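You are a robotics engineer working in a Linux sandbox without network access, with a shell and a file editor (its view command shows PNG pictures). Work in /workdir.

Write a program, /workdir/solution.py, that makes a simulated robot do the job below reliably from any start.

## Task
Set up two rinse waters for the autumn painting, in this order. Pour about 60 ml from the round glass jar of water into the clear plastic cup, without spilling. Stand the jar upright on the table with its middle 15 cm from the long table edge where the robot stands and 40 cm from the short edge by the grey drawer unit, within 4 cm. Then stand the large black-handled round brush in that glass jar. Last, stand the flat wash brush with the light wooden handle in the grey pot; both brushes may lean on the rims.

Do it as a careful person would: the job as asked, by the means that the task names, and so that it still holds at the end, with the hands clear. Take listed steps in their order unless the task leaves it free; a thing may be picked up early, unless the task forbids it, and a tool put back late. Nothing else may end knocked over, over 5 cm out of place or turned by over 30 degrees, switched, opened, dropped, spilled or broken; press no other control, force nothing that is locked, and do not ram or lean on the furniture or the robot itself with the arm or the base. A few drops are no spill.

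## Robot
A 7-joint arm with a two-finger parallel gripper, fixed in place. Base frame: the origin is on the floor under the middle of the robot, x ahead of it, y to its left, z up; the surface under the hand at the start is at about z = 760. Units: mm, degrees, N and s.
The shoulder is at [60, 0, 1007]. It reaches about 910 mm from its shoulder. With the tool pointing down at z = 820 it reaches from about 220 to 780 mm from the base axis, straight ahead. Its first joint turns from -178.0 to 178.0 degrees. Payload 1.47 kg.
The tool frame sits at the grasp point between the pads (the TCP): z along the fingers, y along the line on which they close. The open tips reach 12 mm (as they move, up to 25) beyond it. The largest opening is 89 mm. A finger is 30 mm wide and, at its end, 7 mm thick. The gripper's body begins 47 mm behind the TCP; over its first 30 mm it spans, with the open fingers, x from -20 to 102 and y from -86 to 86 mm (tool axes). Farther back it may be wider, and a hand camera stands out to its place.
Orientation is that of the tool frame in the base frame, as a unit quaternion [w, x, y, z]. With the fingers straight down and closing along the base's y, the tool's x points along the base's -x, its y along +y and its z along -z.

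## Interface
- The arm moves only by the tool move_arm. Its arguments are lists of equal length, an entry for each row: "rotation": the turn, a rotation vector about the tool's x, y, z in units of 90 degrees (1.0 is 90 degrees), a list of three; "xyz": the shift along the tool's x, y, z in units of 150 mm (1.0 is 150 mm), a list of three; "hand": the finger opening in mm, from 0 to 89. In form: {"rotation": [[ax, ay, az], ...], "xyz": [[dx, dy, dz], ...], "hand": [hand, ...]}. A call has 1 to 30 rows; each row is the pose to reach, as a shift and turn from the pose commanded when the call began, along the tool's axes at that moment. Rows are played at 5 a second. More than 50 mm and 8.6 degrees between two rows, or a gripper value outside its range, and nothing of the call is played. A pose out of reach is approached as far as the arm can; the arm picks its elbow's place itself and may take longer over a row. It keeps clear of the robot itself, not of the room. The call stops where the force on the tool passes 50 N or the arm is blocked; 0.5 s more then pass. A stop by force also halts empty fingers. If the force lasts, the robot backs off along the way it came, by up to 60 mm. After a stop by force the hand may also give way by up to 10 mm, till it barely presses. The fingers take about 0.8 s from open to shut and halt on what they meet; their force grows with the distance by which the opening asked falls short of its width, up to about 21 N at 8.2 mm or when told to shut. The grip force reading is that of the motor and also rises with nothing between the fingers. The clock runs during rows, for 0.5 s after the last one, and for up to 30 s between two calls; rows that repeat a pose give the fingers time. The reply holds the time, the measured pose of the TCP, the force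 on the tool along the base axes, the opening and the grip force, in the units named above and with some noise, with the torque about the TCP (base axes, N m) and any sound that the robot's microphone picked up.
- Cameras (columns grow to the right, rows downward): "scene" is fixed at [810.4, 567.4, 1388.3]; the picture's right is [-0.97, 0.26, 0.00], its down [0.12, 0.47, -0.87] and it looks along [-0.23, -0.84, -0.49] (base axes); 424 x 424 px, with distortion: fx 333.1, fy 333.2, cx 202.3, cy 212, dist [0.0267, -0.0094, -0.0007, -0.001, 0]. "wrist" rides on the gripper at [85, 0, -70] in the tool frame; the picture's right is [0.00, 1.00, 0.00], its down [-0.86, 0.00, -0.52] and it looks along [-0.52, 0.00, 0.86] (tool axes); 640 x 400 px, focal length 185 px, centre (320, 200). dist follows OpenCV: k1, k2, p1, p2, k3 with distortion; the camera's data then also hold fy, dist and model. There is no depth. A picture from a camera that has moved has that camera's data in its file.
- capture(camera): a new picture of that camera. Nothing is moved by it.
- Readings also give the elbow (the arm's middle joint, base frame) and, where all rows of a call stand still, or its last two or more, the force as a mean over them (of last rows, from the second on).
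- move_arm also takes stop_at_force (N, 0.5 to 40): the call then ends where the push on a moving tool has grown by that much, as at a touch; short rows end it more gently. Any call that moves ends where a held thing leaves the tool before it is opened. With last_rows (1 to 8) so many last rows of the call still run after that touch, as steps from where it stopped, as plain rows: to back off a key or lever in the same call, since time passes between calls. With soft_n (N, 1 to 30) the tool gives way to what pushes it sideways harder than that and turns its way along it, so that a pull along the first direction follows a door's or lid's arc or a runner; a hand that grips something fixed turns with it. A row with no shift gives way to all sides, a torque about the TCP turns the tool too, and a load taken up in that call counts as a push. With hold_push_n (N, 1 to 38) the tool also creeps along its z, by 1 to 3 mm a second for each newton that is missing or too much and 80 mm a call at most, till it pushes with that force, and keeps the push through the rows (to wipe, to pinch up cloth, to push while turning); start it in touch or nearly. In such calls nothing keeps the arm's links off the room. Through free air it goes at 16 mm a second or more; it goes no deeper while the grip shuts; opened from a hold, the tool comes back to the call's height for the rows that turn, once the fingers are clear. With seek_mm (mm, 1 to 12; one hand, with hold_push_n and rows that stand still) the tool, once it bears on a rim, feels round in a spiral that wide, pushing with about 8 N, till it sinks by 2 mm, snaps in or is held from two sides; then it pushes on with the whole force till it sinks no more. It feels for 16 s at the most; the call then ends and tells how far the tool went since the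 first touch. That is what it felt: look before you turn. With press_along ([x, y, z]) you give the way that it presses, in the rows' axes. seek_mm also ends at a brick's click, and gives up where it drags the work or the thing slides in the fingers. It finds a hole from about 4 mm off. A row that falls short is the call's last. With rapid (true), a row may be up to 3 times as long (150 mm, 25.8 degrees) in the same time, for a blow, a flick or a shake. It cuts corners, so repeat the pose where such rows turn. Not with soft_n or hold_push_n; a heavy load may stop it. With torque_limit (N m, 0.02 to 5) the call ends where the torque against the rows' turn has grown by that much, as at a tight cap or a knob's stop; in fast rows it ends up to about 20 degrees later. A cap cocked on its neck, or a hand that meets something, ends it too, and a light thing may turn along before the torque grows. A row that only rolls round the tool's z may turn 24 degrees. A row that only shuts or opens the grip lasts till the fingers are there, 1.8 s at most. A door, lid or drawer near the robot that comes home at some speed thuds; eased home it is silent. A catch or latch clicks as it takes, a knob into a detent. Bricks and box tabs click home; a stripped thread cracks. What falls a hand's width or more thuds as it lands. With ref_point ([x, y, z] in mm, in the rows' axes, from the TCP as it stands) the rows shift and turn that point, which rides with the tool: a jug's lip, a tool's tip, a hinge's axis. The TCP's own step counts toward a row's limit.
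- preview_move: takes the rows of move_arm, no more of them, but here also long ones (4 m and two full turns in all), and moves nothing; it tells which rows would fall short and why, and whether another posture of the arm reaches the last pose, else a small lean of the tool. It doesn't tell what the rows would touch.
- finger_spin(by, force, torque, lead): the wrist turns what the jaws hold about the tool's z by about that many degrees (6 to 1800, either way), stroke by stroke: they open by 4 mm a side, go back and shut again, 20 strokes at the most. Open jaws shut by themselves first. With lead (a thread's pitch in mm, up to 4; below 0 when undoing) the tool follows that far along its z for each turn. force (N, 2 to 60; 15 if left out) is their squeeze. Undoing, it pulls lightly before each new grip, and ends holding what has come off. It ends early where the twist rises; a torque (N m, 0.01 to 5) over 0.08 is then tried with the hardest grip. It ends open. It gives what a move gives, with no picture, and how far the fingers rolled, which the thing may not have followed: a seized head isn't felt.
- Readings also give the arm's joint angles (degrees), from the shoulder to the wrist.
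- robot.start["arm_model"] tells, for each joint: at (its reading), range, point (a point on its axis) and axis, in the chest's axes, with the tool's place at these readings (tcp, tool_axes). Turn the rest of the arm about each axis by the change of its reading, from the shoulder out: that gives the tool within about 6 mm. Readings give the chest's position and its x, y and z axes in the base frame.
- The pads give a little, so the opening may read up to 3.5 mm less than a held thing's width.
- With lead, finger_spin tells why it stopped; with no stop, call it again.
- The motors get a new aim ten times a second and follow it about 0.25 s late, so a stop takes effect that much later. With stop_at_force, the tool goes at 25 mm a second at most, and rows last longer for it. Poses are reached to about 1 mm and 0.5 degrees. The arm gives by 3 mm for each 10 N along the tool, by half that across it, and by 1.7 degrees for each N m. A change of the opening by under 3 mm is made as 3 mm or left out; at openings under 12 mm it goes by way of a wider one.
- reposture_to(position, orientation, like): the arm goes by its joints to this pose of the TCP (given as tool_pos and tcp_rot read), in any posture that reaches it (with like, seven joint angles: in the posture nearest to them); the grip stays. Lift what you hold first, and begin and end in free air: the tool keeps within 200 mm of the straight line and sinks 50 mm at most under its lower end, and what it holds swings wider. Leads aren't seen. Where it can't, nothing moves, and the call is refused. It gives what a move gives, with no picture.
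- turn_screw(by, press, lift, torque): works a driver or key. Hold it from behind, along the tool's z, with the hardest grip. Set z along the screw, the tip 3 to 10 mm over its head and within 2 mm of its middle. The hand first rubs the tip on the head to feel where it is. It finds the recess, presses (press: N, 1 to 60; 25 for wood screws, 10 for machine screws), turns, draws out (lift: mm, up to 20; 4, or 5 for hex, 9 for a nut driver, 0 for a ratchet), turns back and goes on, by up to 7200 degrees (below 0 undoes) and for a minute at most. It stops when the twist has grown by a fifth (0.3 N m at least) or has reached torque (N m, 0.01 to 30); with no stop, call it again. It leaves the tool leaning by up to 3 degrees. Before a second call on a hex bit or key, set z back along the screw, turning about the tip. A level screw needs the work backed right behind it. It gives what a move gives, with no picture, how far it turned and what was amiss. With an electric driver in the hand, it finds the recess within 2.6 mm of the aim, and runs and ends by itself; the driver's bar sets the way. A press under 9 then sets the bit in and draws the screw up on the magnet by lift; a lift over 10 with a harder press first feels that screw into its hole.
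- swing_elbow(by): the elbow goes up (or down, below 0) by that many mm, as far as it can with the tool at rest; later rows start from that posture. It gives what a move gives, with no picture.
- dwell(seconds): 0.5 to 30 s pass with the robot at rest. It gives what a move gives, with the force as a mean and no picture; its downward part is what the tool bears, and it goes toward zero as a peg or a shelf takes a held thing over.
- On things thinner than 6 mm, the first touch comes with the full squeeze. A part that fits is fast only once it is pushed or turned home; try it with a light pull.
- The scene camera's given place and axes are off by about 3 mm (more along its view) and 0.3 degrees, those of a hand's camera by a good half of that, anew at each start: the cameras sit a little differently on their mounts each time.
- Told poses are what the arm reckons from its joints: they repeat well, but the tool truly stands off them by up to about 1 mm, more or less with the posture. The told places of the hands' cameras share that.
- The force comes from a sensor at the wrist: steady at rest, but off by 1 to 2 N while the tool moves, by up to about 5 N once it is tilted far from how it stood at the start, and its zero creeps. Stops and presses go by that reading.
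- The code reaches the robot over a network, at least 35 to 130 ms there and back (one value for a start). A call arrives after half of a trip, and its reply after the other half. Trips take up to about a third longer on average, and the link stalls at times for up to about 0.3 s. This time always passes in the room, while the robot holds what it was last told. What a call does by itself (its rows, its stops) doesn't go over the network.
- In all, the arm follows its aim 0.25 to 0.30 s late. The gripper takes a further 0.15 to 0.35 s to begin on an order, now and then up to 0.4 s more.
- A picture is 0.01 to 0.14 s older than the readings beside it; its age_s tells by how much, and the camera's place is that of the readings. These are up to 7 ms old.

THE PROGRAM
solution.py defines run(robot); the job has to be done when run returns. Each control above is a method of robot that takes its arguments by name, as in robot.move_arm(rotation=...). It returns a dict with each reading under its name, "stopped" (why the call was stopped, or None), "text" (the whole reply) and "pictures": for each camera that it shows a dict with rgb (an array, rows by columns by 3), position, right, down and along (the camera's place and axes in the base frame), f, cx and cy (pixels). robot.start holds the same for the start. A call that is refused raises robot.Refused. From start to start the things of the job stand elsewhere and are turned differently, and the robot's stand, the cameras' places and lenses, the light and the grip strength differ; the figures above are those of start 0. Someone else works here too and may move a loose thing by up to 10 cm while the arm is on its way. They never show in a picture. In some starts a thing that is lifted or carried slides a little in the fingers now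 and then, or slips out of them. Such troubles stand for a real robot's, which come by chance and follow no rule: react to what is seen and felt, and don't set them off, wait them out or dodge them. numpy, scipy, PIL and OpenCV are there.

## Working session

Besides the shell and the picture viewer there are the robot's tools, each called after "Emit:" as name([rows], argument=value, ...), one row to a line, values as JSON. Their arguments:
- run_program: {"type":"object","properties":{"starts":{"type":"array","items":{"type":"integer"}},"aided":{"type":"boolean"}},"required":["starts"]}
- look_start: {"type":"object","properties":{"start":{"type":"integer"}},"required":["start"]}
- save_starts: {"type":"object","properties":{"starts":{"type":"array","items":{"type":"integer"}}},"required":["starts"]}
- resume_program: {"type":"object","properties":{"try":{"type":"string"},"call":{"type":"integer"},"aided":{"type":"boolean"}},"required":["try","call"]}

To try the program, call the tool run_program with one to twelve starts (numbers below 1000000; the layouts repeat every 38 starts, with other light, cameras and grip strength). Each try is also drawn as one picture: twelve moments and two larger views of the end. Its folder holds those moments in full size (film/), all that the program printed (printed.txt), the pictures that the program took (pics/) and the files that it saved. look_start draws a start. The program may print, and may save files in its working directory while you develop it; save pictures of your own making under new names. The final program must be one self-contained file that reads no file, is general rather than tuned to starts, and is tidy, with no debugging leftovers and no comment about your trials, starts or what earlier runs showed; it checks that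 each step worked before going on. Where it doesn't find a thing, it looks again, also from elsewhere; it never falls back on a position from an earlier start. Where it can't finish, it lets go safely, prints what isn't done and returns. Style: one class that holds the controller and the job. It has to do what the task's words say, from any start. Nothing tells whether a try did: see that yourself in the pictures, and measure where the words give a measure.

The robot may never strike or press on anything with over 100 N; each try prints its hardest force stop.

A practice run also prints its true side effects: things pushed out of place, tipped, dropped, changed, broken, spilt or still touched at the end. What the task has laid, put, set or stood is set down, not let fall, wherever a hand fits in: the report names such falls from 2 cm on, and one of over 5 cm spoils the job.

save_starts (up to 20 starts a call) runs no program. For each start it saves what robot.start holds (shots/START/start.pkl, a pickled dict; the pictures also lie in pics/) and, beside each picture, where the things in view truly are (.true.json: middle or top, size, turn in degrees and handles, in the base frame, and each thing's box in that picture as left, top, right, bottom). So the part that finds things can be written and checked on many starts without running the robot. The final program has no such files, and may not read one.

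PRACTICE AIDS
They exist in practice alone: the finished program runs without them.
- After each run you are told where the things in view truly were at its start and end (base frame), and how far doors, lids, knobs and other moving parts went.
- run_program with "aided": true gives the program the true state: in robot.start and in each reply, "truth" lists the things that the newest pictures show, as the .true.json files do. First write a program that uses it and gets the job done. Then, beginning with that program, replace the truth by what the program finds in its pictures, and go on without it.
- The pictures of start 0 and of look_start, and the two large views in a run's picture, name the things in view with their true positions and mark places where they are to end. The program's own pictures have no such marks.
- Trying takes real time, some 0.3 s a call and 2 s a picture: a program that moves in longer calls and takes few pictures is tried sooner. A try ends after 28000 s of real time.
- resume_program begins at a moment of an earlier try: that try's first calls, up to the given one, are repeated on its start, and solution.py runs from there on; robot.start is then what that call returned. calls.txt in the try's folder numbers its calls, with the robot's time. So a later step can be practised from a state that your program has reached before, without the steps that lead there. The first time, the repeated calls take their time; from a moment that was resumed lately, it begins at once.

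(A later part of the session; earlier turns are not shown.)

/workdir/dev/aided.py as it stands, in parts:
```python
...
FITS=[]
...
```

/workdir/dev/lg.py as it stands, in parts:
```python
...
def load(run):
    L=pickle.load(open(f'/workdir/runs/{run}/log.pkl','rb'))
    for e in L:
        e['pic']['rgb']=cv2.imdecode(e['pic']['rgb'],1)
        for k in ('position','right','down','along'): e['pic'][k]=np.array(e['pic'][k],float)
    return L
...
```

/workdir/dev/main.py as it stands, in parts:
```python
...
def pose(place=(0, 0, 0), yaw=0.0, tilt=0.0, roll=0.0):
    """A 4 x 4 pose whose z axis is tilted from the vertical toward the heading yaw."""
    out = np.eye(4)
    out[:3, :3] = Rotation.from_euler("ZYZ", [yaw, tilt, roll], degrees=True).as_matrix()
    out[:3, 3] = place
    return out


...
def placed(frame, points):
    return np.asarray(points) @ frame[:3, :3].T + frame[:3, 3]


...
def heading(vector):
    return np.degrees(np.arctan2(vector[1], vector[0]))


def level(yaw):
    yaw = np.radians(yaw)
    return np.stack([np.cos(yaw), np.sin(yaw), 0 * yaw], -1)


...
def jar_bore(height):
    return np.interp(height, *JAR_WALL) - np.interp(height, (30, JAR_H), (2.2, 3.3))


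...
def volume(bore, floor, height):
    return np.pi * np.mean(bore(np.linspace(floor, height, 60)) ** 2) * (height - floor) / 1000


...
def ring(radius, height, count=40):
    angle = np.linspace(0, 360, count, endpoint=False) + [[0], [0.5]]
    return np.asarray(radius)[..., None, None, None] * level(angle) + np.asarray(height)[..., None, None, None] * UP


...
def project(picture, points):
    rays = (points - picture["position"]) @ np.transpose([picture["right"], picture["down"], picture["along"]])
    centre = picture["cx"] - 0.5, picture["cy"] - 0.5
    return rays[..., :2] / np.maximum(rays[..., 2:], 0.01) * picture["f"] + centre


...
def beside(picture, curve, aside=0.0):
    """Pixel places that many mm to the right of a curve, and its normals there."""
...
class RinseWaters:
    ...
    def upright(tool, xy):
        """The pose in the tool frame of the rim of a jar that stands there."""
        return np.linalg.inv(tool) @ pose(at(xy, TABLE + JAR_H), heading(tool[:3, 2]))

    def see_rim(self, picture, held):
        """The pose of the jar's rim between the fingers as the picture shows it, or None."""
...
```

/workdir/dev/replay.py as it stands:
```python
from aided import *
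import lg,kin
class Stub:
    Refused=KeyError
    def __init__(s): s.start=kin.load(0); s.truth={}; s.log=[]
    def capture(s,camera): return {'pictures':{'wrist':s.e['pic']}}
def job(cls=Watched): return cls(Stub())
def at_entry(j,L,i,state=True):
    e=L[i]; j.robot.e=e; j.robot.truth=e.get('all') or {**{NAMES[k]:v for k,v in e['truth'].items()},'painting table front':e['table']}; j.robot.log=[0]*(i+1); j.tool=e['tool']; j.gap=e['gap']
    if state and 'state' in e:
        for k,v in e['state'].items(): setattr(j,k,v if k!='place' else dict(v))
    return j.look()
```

Emit:
run_program(starts=[0,7,30], aided=true)

```text
start 0: the program ran to its end; ended at 171 s after 89 calls; force stops 0; side effects: rinse cup tipped; spilled 59 ml or g; rinse cup was pushed out of place; rinse cup is still touched; something was spilt; picture: runs/011_start0/film.png
truly, at the start (base frame, mm): glass water jar middle [943.0, 16.0, 808.0], turned 151.0 degrees; clear plastic cup middle [377.0, -277.0, 808.0], turned -123.0 degrees; painting table front top [325.0, 80.0, 760.0], turned -90.0 degrees; large round brush middle [517.0, -75.0, 766.0], turned 82.0 degrees; flat wash brush middle [580.0, -650.0, 766.0], turned 86.0 degrees; grey brush pot middle [328.0, -712.0, 820.0], turned 7.0 degrees; colour swatch panel middle [520.0, -440.0, 762.0], turned -93.0 degrees
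truly, at the end (base frame, mm): glass water jar middle [344.0, -406.0, 808.0], turned 139.0 degrees; clear plastic cup middle [396.0, -257.0, 934.0], turned 19.0 degrees; painting table front top [325.0, 80.0, 760.0], turned -90.0 degrees; large round brush middle [515.0, -74.0, 766.0], turned 83.0 degrees; flat wash brush middle [580.0, -650.0, 766.0], turned 86.0 degrees; grey brush pot middle [328.0, -712.0, 820.0], turned 7.0 degrees; colour swatch panel middle [520.0, -440.0, 762.0], turned -93.0 degrees; mixing tray middle [682.0, -103.0, 771.0], turned -91.0 degrees; blue wash dish middle [690.0, -450.0, 781.0], turned -90.0 degrees; paint palette middle [688.0, -106.0, 771.0], turned -91.0 degrees; rigger brush middle [490.0, -650.0, 763.0], turned 88.0 degrees; fine round brush middle [535.0, -650.0, 763.0], turned 93.0 degrees
truly, parts that move: easel top clamp slides from 0 (shut) to 85 (open) mm: -0 at the start, -0 to -0 on the way, -0 at the end; easel prop turns from 0 (shut) to -30 (open) degrees: 0.2 at the start, 0.2 to 0.2 on the way, 0.2 at the end; easel frame turns from 33 (shut) to 60 (open) degrees: 33.2 at the start, 33.2 to 33.2 on the way, 33.2 at the end
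cam [ 1.8  0.7 -0.2] 0.40; corner [ 5.6 -0. ] 0.4 0.88 0.74; pot #3 0.6 0.68; cup #3 1.5 0.49; [n7 t13]; jar #4 0.9 0.51; 
in jar 149.1 0.52 pitch 28; IN CUP None 0.08; IN CUP 55.6 0.50; [n38 t71]; [n47 t85]; round #16 [ 3.2  1.  -0.1] 0.92; round #17 [2. 1. 0.] 0.95; round #18 [-2.   1.2  0.1] 0.86; jar #19 None 0.00; jar #19 None 0.06; Setback: the jar is not where it was
jar #20 None 0.00; jar #20 None 0.06; Setback: the jar is not where it was
jar #21 None 0.00; jar #21 None 0.00; Setback: the jar is not where it was
jar #22 None 0.00; jar #22 None 0.14; Setback: the jar is not where it was
jar #23 None 0.00; jar #23 None 0.04; Setback: the jar is not where it was
jar #24 None 0.00; jar #24 None 0.07; Setback: the jar is not where it was
[n77 t135]; [n83 t151]; Not done: stand the round brush in the jar; stand the flat brush in the pot

start 7: the program ran to its end; ended at 189 s after 88 calls; force stops 0; side effects: rinse cup tipped; spilled 56 ml or g; rinse cup was pushed out of place; rinse cup is still touched; something was spilt; picture: runs/011_start7/film.png
truly, at the start (base frame, mm): glass water jar middle [777.0, 65.0, 808.0], turned -116.0 degrees; clear plastic cup middle [330.0, 197.0, 808.0], turned -44.0 degrees; painting table front top [375.0, 430.0, 760.0], turned -90.0 degrees; large round brush middle [567.0, 275.0, 766.0], turned 82.0 degrees; flat wash brush middle [631.0, -363.0, 766.0], turned -87.0 degrees; grey brush pot middle [458.0, -196.0, 820.0], turned -84.0 degrees; colour swatch panel middle [570.0, -90.0, 762.0], turned -93.0 degrees
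truly, at the end (base frame, mm): glass water jar middle [389.0, -63.0, 808.0], turned -86.0 degrees; clear plastic cup middle [344.0, 171.0, 936.0], turned 84.0 degrees; painting table front top [375.0, 430.0, 760.0], turned -90.0 degrees; large round brush middle [568.0, 277.0, 766.0], turned 81.0 degrees; flat wash brush middle [631.0, -363.0, 766.0], turned -87.0 degrees; grey brush pot middle [458.0, -196.0, 820.0], turned -84.0 degrees; colour swatch panel middle [570.0, -90.0, 762.0], turned -93.0 degrees; mixing tray middle [732.0, 247.0, 771.0], turned -91.0 degrees; paint palette middle [738.0, 244.0, 771.0], turned -91.0 degrees
truly, parts that move: water spray bottle trigger turns from 0 (shut) to 20 (open) degrees: -0 at the start, -0 to -0 on the way, -0 at the end; easel frame turns from 33 (shut) to 60 (open) degrees: 33.2 at the start, 33.2 to 33.2 on the way, 33.2 at the end
cam [-1.  -1.7 -0.4] 0.54; corner [ 2.4 -7. ] 0.4 0.60 0.93; pot #3 0.8 0.67; cup #3 1.0 0.54; [n7 t12]; jar #4 0.9 0.71; 
in jar 152.3 0.52 pitch 28; IN CUP None 0.03; IN CUP 55.6 0.42; [n37 t89]; [n46 t104]; round #16 [ 1.5  0.1 -0.1] 0.93; round #17 [0.3 0.8 0.3] 0.94; round #18 [-1.1  0.5  0.2] 0.90; jar #19 None 0.00; jar #19 None 0.06; Setback: the jar is not where it was
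jar #20 None 0.00; jar #20 None 0.04; Setback: the jar is not where it was
jar #21 None 0.00; jar #21 None 0.06; Setback: the jar is not where it was
jar #22 None 0.00; jar #22 None 0.06; Setback: the jar is not where it was
jar #23 None 0.00; jar #23 None 0.07; Setback: the jar is not where it was
jar #24 None 0.00; jar #24 None 0.09; Setback: the jar is not where it was
[n76 t154]; [n82 t171]; Not done: stand the round brush in the jar; stand the flat brush in the pot

start 30: the program ran to its end; ended at 295 s after 153 calls; force stops 0; side effects: none; picture: runs/011_start30/film.png
truly, at the start (base frame, mm): glass water jar middle [958.0, -54.0, 808.0], turned -94.0 degrees; clear plastic cup middle [284.0, -84.0, 808.0], turned 61.0 degrees; painting table front top [325.0, 280.0, 760.0], turned -90.0 degrees; large round brush middle [517.0, 125.0, 766.0], turned 82.0 degrees; flat wash brush middle [580.0, -450.0, 766.0], turned 86.0 degrees; grey brush pot middle [346.0, -462.0, 820.0], turned -27.0 degrees
truly, at the end (base frame, mm): glass water jar middle [332.0, -214.0, 808.0], turned -60.0 degrees; clear plastic cup middle [284.0, -84.0, 808.0], turned 61.0 degrees; painting table front top [325.0, 280.0, 760.0], turned -90.0 degrees; large round brush middle [530.0, 125.0, 766.0], turned 87.0 degrees; flat wash brush middle [580.0, -450.0, 766.0], turned 86.0 degrees; grey brush pot middle [346.0, -462.0, 820.0], turned -27.0 degrees; mixing tray middle [697.0, 99.0, 771.0], turned -91.0 degrees; paint palette middle [704.0, 97.0, 771.0], turned -91.0 degrees; easel frame middle [654.0, 384.0, 887.0], turned to 33.2 degrees (shut 33.0, open 60.0); colour swatch panel middle [520.0, -240.0, 762.0], turned -93.0 degrees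; autumn painting middle [648.0, 397.0, 898.0], turned -90.0 degrees; blue wash dish middle [690.0, -250.0, 781.0], turned -90.0 degrees
truly, parts that move: easel top clamp slides from 0 (shut) to 85 (open) mm: -0 at the start, -0 to -0 on the way, -0 at the end; water spray bottle trigger turns from 0 (shut) to 20 (open) degrees: -0 at the start, -0 to -0 on the way, -0 at the end; easel frame turns from 33 (shut) to 60 (open) degrees: 33.2 at the start, 33.2 to 33.2 on the way, 33.2 at the end; easel prop turns from 0 (shut) to -30 (open) degrees: 0.2 at the start, 0.2 to 0.2 on the way, 0.2 at the end
cam [-1.   0.3 -0.7] 0.46; corner [-5.9  0.1] -0.8 0.75 0.59; pot #3 2.6 0.63; cup #3 0.9 0.49; [n7 t14]; jar #4 1.8 0.50; 
in jar 157.7 0.63 pitch 28; track True 12.1/9.0 tilt 9/3 g83.6 0.47; cup #11 1.4 0.42; IN CUP None 0.13; track True 11.4/9.0 tilt 50/62 g83.6 0.45; IN CUP 100.5 0.68; [n39 t98]; track False 18.5/2.4 tilt 7/12 g79.6 0.64; [n48 t110]; round #16 [ 1.3 -2.5 -0.4] 0.92; round #17 [-1.  -3.1 -0. ] 0.94; round #18 [ 1.  -2.6 -0.1] 0.85;   !! call 65 ['play', 'grip', 'take_brush', 'stand_brush'] stopped in row 1: the held thing left the tool; the commanded pose is now the measured one
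Setback: the round brush is not in the fingers
stands False 0.22 
; round #22 [ 0.8 -1.3 -0. ] 0.90; round #23 [ 0.8 -3.   0.3] 0.86; round #24 [-1.  -2.6  0.3] 0.72; Setback: the fingers did not get down beside the round brush
stands False 0.22 
; round #28 [-1.  -2.9  0.1] 0.93; round #29 [ 0.7 -2.6  0.3] 0.91; round #30 [-0.2 -2.7  0.4] 0.83; Setback: the fingers did not get down beside the round brush
stands False 0.22 
; round #34 [ 0.2 -2.3  0.3] 0.97; round #35 [ 0.9 -3.   0.6] 0.95; round #36 [ 0.5 -2.7  0.2] 0.90; jar #37 None 0.00; jar #37 None 0.12; Setback: the jar is not where it was
jar #38 None 0.00; jar #38 None 0.10; Setback: the jar is not where it was
jar #39 None 0.00; jar #39 None 0.12; Setback: the jar is not where it was
[n146 t277]; [n152 t293]; Not done: stand the round brush in the jar; stand the flat brush in the pot
Traceback (most recent call last):
  File "/workdir/dev/aided.py", line 86, in run
    try: job.run()
         ~~~~~~~^^
  File "/workdir/dev/aided.py", line 75, in run
    s.rise(); s.grip(OPEN); r=routes[s.prepare(routes,0,OPEN,skip=['cup'])]
                                     ~~~~~~~~~^^^^^^^^^^^^^^^^^^^^^^^^^^^^
  File "/workdir/dev/main.py", line 558, in prepare
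    raise Setback("no clear way was found")
main.Setback: no clear way was found
```

```bash
cd /workdir; python3 dev/lg.py 011_start30 | cut -c1-200 | head -45; python3 dev/lg.py 011_start0 3 0.8 19 20 21 22 23 24
```

```text
0 1 t0 survey [ 206. -366. 1198.] gap 88.7 | jar [958. -54. 808.] y-94 t0; cup [284. -84. 808.] y61 t0; pot [ 346. -462.  820.] y-27 t0; round brush [517. 125. 766.] y82 t0; flat brush [ 580. -450.  7
1 3 t5 survey [ 400. -150. 1150.] gap 88.7 | 
2 5 t9 view [ 241. -407. 1076.] gap 88.7 | 
3 7 t14 view [ 285.  144. 1076.] gap 88.7 | 
4 9 t18 view [ 636.  -55. 1063.] gap 88.7 | 
5 12 t52 take_jar [837. -48. 910.] gap 88.7 | 
6 14 t54 take_jar [891. -51. 874.] gap 88.7 | 
7 16 t55 take_jar [942. -54. 839.] gap 88.7 | 
8 22 t62 take_jar [942. -54. 818.] gap 88.4 | jar [947. -53. 808.] y-94 t0
9 24 t64 take_jar [942. -54. 818.] gap 86.4 | jar [947. -54. 808.] y-94 t0
10 29 t78 fill_cup [ 252. -118.  952.] gap 83.6 | jar [ 259. -112.  938.] y-45 t3
11 31 t83 fill_cup [ 237. -133.  980.] gap 83.6 | jar [ 233. -138.  964.] y-45 t62
12 33 t85 fill_cup [ 238. -132.  930.] gap 83.6 | jar [ 234. -137.  915.] y-45 t62
13 37 t93 fill_cup [ 239. -132.  930.] gap 82.3 | jar [ 234. -138.  911.] y-45 t62
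14 42 t101 set_jar_down [ 325. -218.  970.] gap 79.6 | jar [ 338. -211.  947.] y-60 t12
15 48 t110 park_jar [ 268. -250. 1000.] gap 88.7 | jar [ 332. -214.  808.] y-60 t0
16 51 t119 view [ 385.   91. 1027.] gap 88.7 | 
17 56 t129 take_brush [500.  58. 913.] gap 20.4 | 
18 58 t130 take_brush [504.  61. 820.] gap 20.4 | 
19 71 t150 view [ 286. -296. 1104.] gap 88.7 | round brush [526. 124. 766.] y87 t45
20 73 t153 view [ 286. -297. 1105.] gap 88.7 | 
21 75 t158 view [ 287. -133. 1106.] gap 88.7 | 
22 77 t163 view [ 421.  171. 1029.] gap 88.7 | 
23 82 t174 take_brush [503.  66. 912.] gap 20.4 | 
24 84 t175 take_brush [514.  68. 818.] gap 20.4 | 
25 95 t191 view [ 247. -254. 1105.] gap 88.7 | 
26 97 t195 view [ 286. -298. 1107.] gap 88.7 | 
27 99 t200 view [ 326. -122. 1106.] gap 88.7 | 
28 101 t204 view [ 459.   40. 1027.] gap 88.7 | 
29 106 t212 take_brush [516.  54. 913.] gap 20.4 | 
30 108 t214 take_brush [519.  61. 819.] gap 20.4 | 
31 119 t230 view [ 240. -215. 1105.] gap 88.7 | 
32 121 t233 view [ 285. -298. 1105.] gap 88.7 | 
33 123 t236 view [ 240. -215. 1106.] gap 88.7 | 
34 125 t241 view [ 501.   20. 1028.] gap 88.7 | 
35 130 t249 take_brush [504.  41. 911.] gap 20.4 | 
36 132 t251 take_brush [513.  51. 820.] gap 20.4 | 
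37 142 t267 stand_brush [ 297. -219. 1102.] gap 8.5 | round brush [ 294. -225. 1034.] y17 t77
38 144 t272 stand_brush [ 302. -228. 1103.] gap 8.5 | round brush [ 300. -236. 1034.] y29 t77
39 146 t277 stand_brush [ 311. -242. 1104.] gap 8.5 | round brush [ 313. -250. 1035.] y61 t77
```

View /workdir/m.png

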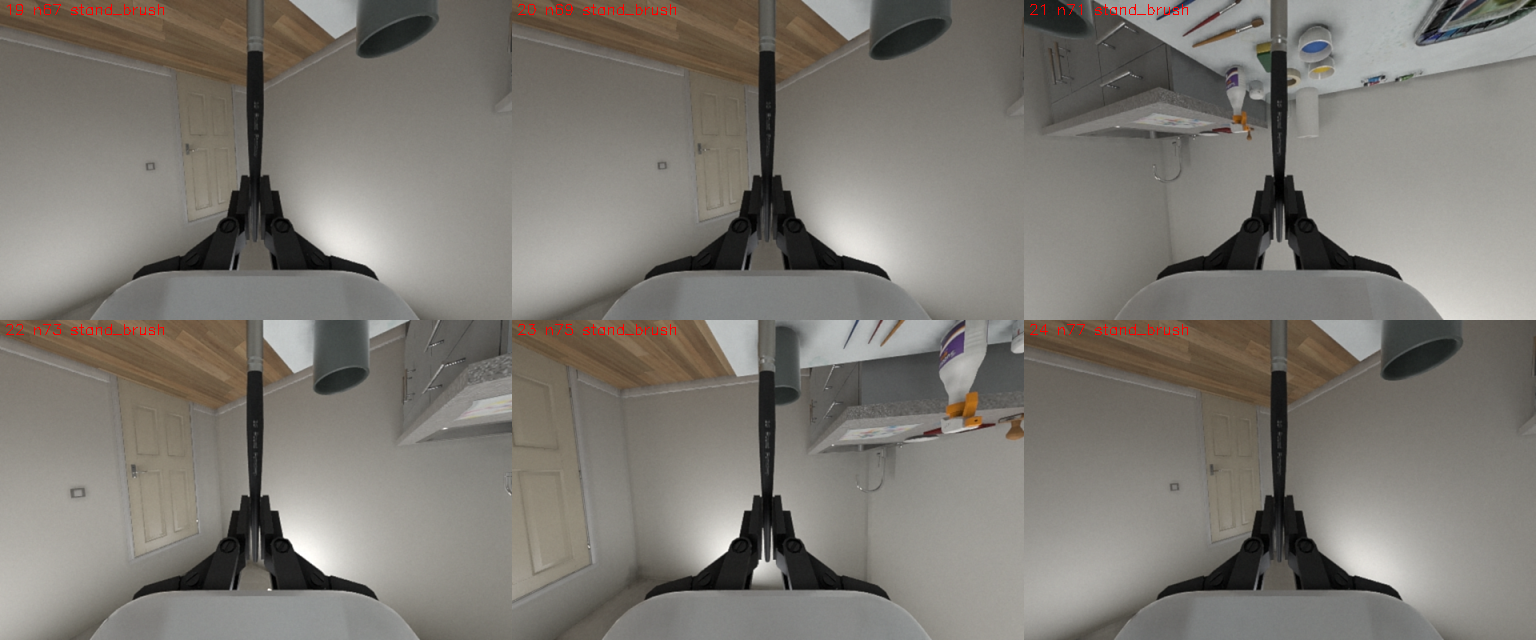

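```bash
cd /workdir; grep -n "def brush_grasps" -A32 dev/main_old.py; python3 dev/lg.py 011_start30 2 1.2 7 9 10 12 13 14
```

```text
553:    def brush_grasps(self, name, tip, butt):
554-        """Ways to pick up a lying brush: costs, routes, and the brush's pose in the tool frame.
555-
556-        A brush's frame sits at the end that goes down into the vessel, with z along the brush."""
557-        costs, routes, holds = [], [], []
558-        ends = (tip, butt) if BRUSHES[name]["bristles down"] else (butt, tip)
559-        for penalty, (low, high) in ((0, ends), (30, ends[::-1])):
560-            brush = pose(at(low, TABLE + 6), heading(high - low), 90)
561-            for lean in (10, 3, 20):
562-                for cant in (0, -7, 7, -14, 14, -22, 22):
563-                    sin, cos = np.sin(np.radians(lean)), np.cos(np.radians(lean))
564-                    hold = pose((0, 0, BRUSHES[name]["grip"]), cant, 90 + lean)
565-                    hold = backed(hold, (25 * cos + 15 * sin - 4.5) / cos + abs(cant) / 5)
566-                    grasp = brush @ hold
567-                    inward = -level(heading(grasp[:3, 3] - self.joint_point[1]))
568-                    far = np.clip(np.linalg.norm(grasp[:2, 3]) - 600, 0, 140)
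569-                    costs.append(penalty + abs(lean - 10) / 2 + cant ** 2 / 16)
570-                    routes.append([shifted(grasp, 270 * UP + far * inward),
571-                                   shifted(backed(grasp, 60), 65 * UP + far / 5 * inward), backed(grasp, 30), grasp])
572-                    holds.append(np.linalg.inv(hold))
573-        return costs, routes, holds
574-
575-    def stand_routes(self, held, vessel):
576-        """Ways to put the brush into the vessel, leaning toward various sides."""
577-        floor, foot, lean = SEATS[vessel]
578-        middle = at(self.place[vessel], TABLE + floor)
579-        rim = self.bulk[vessel][1]
580-        routes = []
581-        for yaw in range(-180, 180, 15):
582-            def brush(out, up, tilt):
583-                return pose(middle - out * level(yaw) + up * UP, yaw, tilt) @ np.linalg.inv(held)
584-            seated = brush(foot, 0, lean)
585-            axis = level(yaw) * np.sin(np.radians(lean)) + UP * np.cos(np.radians(lean))
```

View /workdir/m.png

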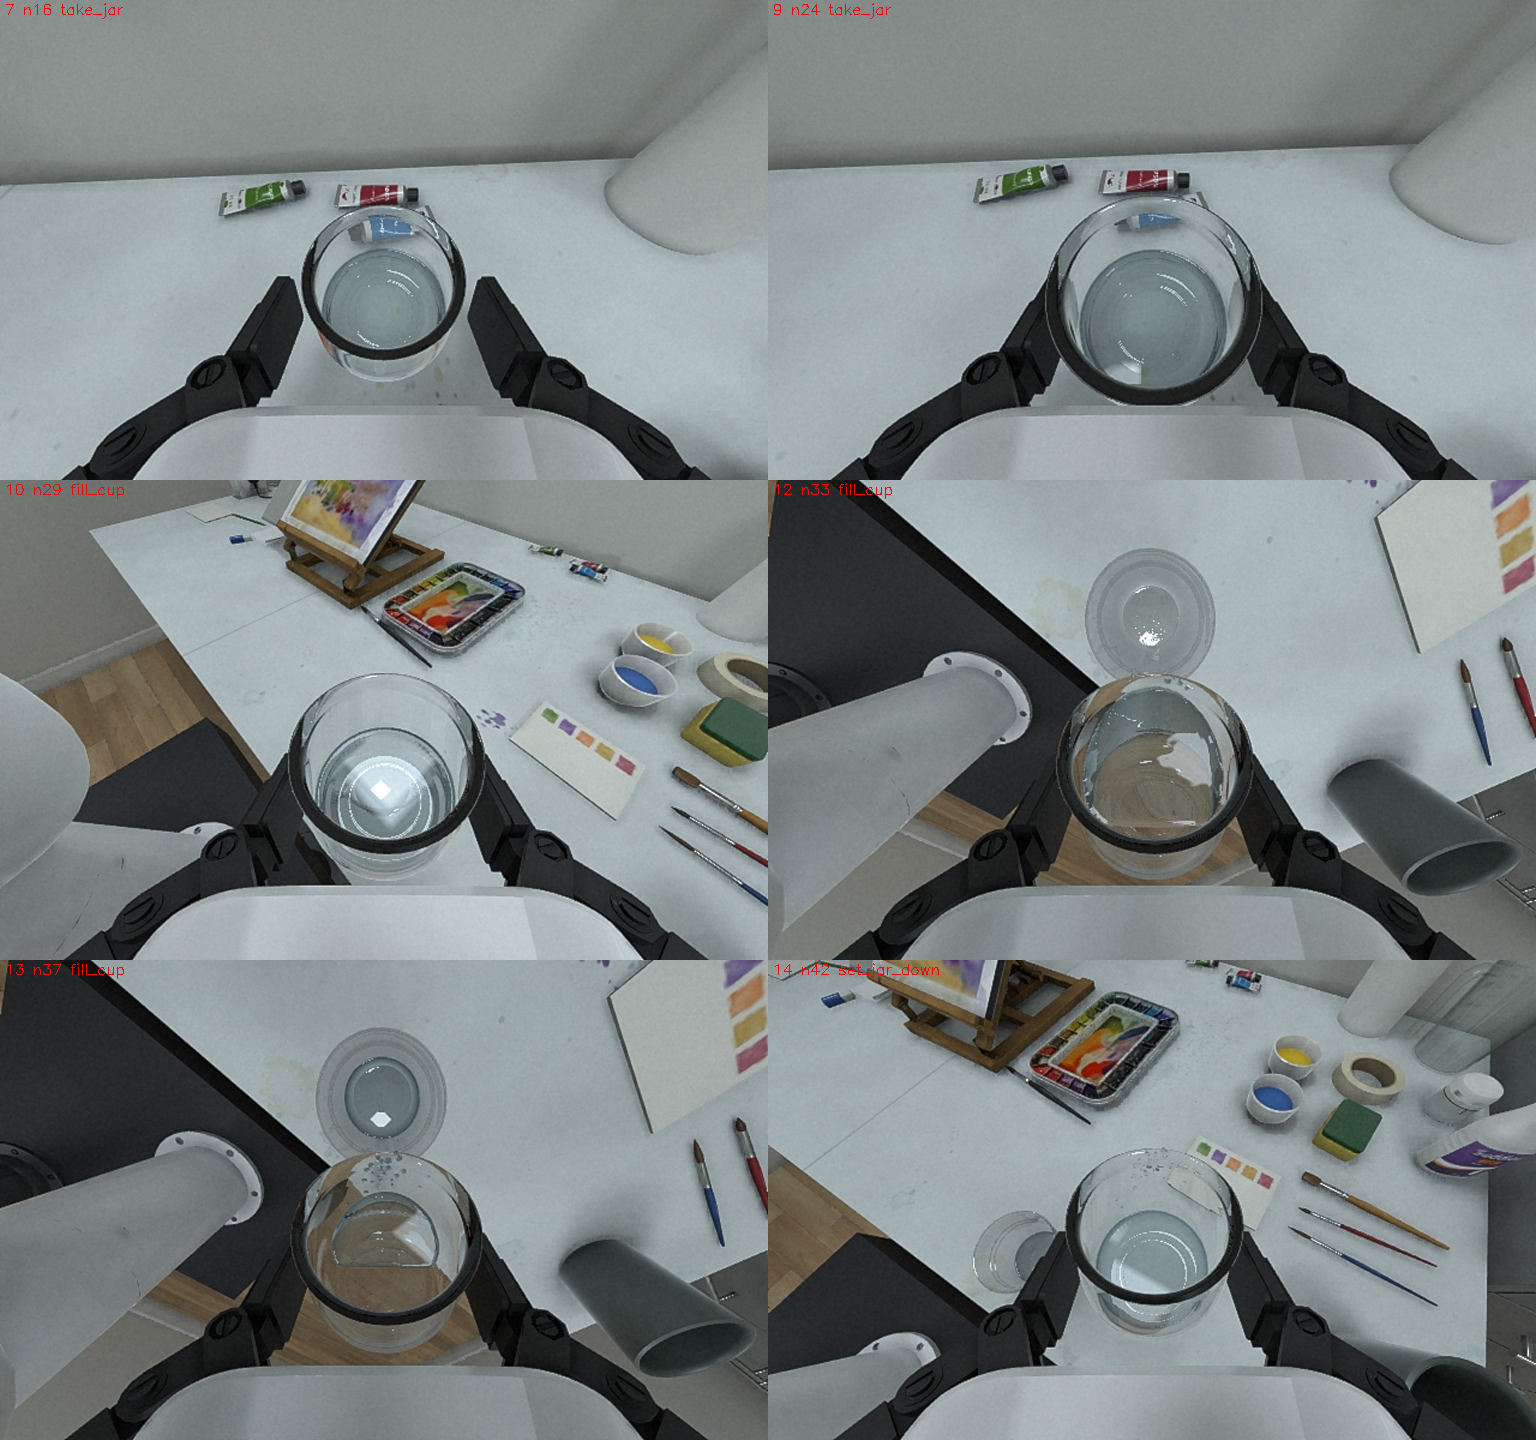

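```bash
cd /workdir/dev; cat > t2.py <<'EOF'
from replay import *
import pickle
for run in sys.argv[1:]:
    L=lg.load(run); j=job(RinseWaters); print(run)
    for i,e in enumerate(L):
        st=e['state']
        if st['load']=='jar' or (e['tag'][1]=='take_jar' and e['gap']<88):
            p=at_entry(j,L,i); t=e['truth']['jar']; T=e['tool']
            yaw=heading(T[:3,1]*(-1 if 0 else 1))
            # heading of the jar plane
            hy=heading(np.cross(T[:3,1],UP)); 
            if level(hy)@(T[:3,2]+T[:3,0])<0: hy+=180
            J=pose(t['centre'],hy,t['tilt'])@pose((0,0,48)); H=np.linalg.inv(T)@J
            held=st['held'] if st['load']=='jar' else j.upright(T,st['place']['jar'])
            s=j.see_rim(p,held)
            f=lambda H:(H[:3,3],'%.1f'%np.degrees(np.arctan2(H[2,2],H[0,2])))
            print(i,'gap',e['gap'],'true',*f(H),'seen',*f(s),'%.2f'%FITS[-1],'held',*f(held),'jar' in ' '.join(e['fresh']))
    C=pickle.load(open(f'/workdir/runs/{run}/calls.pkl','rb'))
    for n,tag,r in C:
        if 20<n<48: print('  ',n,tag[:3][-2:],'t%.0f'%r['t'],r['finger_gap'],r['grasp_force'],r['contact_force'],r['wrist_torque'])
EOF
python3 t2.py 011_start30;  python3 t2.py 011_start0 011_start7 | grep -v '^  '
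```

```text
011_start30
9 gap 86.4 true [ 35.8  -0.3 -13.1] -28.1 seen [ 37.2   0.2 -12.6] -25.0 0.59 held [ 36.2  -0.7 -12.5] -28.1 True
10 gap 83.6 true [35.3  0.3 -5.2] -24.8 seen [31.3 -0.1 -2.1] -34.0 0.47 held [ 36.2  -0.7 -12.5] -28.1 True
11 gap 83.6 true [36.1  0.5 -4.7] -25.3 seen [26.4 -1.  -2.9] -51.0 0.44 held [30.4 -1.  -1.8] -37.1 True
12 gap 83.6 true [36.2  0.6 -5.4] -25.1 seen [31.7  0.2 -2.7] -34.0 0.45 held [30.4 -1.  -1.8] -37.1 True
13 gap 82.3 true [35.2  0.4 -2.1] -25.1 seen [33.   0.7 -0.9] -31.0 0.46 held [30.7 -0.7 -2.5] -37.1 True
14 gap 79.6 true [34.4  0.1  5.1] -25.0 seen [34.3  1.   5.7] -27.3 0.64 held [30.7 -0.7 -2.5] -37.1 True
   21 ['follow', 'move'] t62 88.4 0.1 [2.0, -2.4, 0.2] [0.28, 0.15, 0.32]
   23 ['grip', 'take_jar'] t64 86.4 28.1 [2.5, -2.2, 0.7] [0.32, 0.12, 0.3]
   25 ['follow', 'move'] t67 86.4 27.6 [2.5, -2.1, -2.9] [0.27, 0.23, 0.27]
   26 ['follow', 'move'] t71 86.4 27.6 [2.7, -2.3, -2.7] [0.27, 0.27, 0.29]
   27 ['follow', 'move'] t77 83.6 27.5 [2.2, -2.9, -3.1] [0.21, 0.18, 0.47]
   28 ['follow', 'move'] t78 83.6 27.5 [2.2, -2.9, -3.2] [0.21, 0.17, 0.46]
   30 ['follow', 'move'] t83 83.6 27.3 [0.2, -0.2, -3.3] [0.07, -0.02, 0.0]
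   32 ['follow', 'move'] t85 83.6 27.5 [0.3, -0.4, -3.2] [0.1, 0.0, 0.0]
   34 ['follow', 'move'] t87 83.6 27.3 [0.0, -0.2, -3.3] [0.06, -0.03, 0.0]
   35 ['follow', 'fill_cup'] t92 82.3 23.6 [0.2, -0.3, -2.3] [0.08, 0.0, 0.0]
   36 ['follow', 'move'] t93 82.3 23.5 [0.1, -0.1, -2.1] [0.04, -0.01, 0.0]
   38 ['follow', 'fill_cup'] t96 79.6 27.1 [1.8, -2.2, -2.1] [0.2, 0.19, 0.34]
   39 ['follow', 'move'] t98 79.6 27.6 [1.6, -2.3, -2.6] [0.24, 0.12, 0.31]
   40 ['follow', 'move'] t99 79.6 27.2 [1.8, -2.3, -2.2] [0.21, 0.17, 0.34]
   41 ['follow', 'move'] t101 79.6 27.6 [1.9, -2.1, -2.3] [0.22, 0.18, 0.34]
   43 ['follow', 'move'] t104 77.5 27.6 [2.4, -2.6, -2.1] [0.22, 0.21, 0.44]
   44 ['feel', 'set_jar_down'] t106 77.5 27.9 [2.2, -2.5, -2.0] [0.21, 0.2, 0.42]
   45 ['grip', 'release'] t108 88.7 0.1 [2.3, -2.6, 0.1] [0.25, 0.17, 0.44]
   46 ['follow', 'move'] t109 88.7 0.0 [2.4, -2.8, 0.2] [0.26, 0.18, 0.46]
   47 ['follow', 'move'] t110 88.7 0.0 [2.2, -2.5, -0.1] [0.26, 0.14, 0.42]
011_start0
9 gap 85.2 true [ 36.3  -0.  -12.9] -28.0 seen [ 34.7   0.4 -12.5] -30.1 0.60 held [ 36.    0.3 -13.5] -28.0 True
10 gap 85.2 true [ 35.9   0.4 -11.9] -28.0 seen [ 34.3  -0.  -12.2] -30.8 0.55 held [ 36.    0.3 -13.5] -28.0 True
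11 gap 85.2 true [ 36.3   0.4 -12.6] -28.0 seen [ 35.8   0.2 -11.5] -26.4 0.60 held [ 36.    0.3 -13.5] -28.0 True
12 gap 85.2 true [ 35.1   0.1 -13.1] -28.1 seen [ 35.6  -0.1 -11.7] -26.0 0.60 held [ 36.    0.3 -13.5] -28.0 True
13 gap 85.2 true [ 36.1   0.6 -13.4] -28.0 seen [ 34.3   0.1 -11.9] -30.1 0.57 held [ 36.    0.3 -13.5] -28.0 True
14 gap 85.2 true [ 35.8   0.2 -12.5] -27.8 seen [ 34.2   0.6 -12.7] -31.4 0.61 held [ 36.    0.3 -13.5] -28.0 True
011_start7
9 gap 84.8 true [ 35.5   0.3 -13.5] -28.1 seen [ 34.8   0.9 -12.6] -26.6 0.53 held [ 35.6   0.5 -13.3] -28.1 True
10 gap 84.8 true [ 34.6   0.2 -13.2] -28.1 seen [ 34.2  -0.4 -13.9] -28.9 0.53 held [ 35.6   0.5 -13.3] -28.1 True
11 gap 84.8 true [ 35.2  -0.  -12.6] -28.1 seen [ 35.2  -0.3 -13.2] -25.8 0.59 held [ 35.6   0.5 -13.3] -28.1 True
12 gap 84.8 true [ 35.4   0.4 -13.4] -28.0 seen [ 34.3  -0.7 -12.9] -27.5 0.57 held [ 35.6   0.5 -13.3] -28.1 True
13 gap 84.8 true [ 35.3   1.1 -13.1] -28.3 seen [ 33.   -0.2 -12.8] -29.3 0.56 held [ 35.6   0.5 -13.3] -28.1 True
14 gap 84.8 true [ 35.   -0.2 -12.3] -28.0 seen [ 34.5  -0.  -13. ] -29.1 0.60 held [ 35.6   0.5 -13.3] -28.1 True
```

```bash
cd /workdir/dev; cat > t2.py <<'EOF'
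from replay import *
import cv2
def truepose(e):
    t=e['truth']['jar']; T=e['tool']
    hy=heading(np.cross(T[:3,1],UP))
    if level(hy)@(T[:3,2]+T[:3,0])<0: hy+=180
    return pose(t['centre'],hy,t['tilt'])@pose((0,0,48))
def draw(p,curves,box,k=4):
    x0,y0,x1,y1=box
    im=cv2.resize(p['rgb'][y0:y1,x0:x1,::-1].copy(),None,fx=k,fy=k,interpolation=cv2.INTER_CUBIC)
    for px,c in curves:
        for x,y in px: cv2.circle(im,(int((x-x0+.5)*k),int((y-y0+.5)*k)),1,c,-1)
    return im
if __name__=='__main__':
  ims=[]
  for run,i in (('011_start30',9),('011_start30',10),('011_start0',10),('011_start7',10)):
    L=lg.load(run); j=job(RinseWaters); p=at_entry(j,L,i); J=truepose(L[i])
    rim=placed(J,ring(33.7,-1.4,72)); h=np.interp(153,[volume(jar_bore,4,h) for h in range(5,90)],range(5,90))
    w=placed(J,ring(jar_bore(h),h-96,72))
    ims.append(draw(p,[(beside(p,rim,1.95)[0],(0,0,255)),(beside(p,rim,-1.95)[0],(0,255,0)),(project(p,w[0]),(255,0,0))],(220,150,420,345)))
  cv2.imwrite('/workdir/m.png',np.vstack([np.hstack(ims[:2]),np.hstack(ims[2:])]))
EOF
python3 t2.py; cat /tmp/fall.txt | grep -c start
```

```text
0
```

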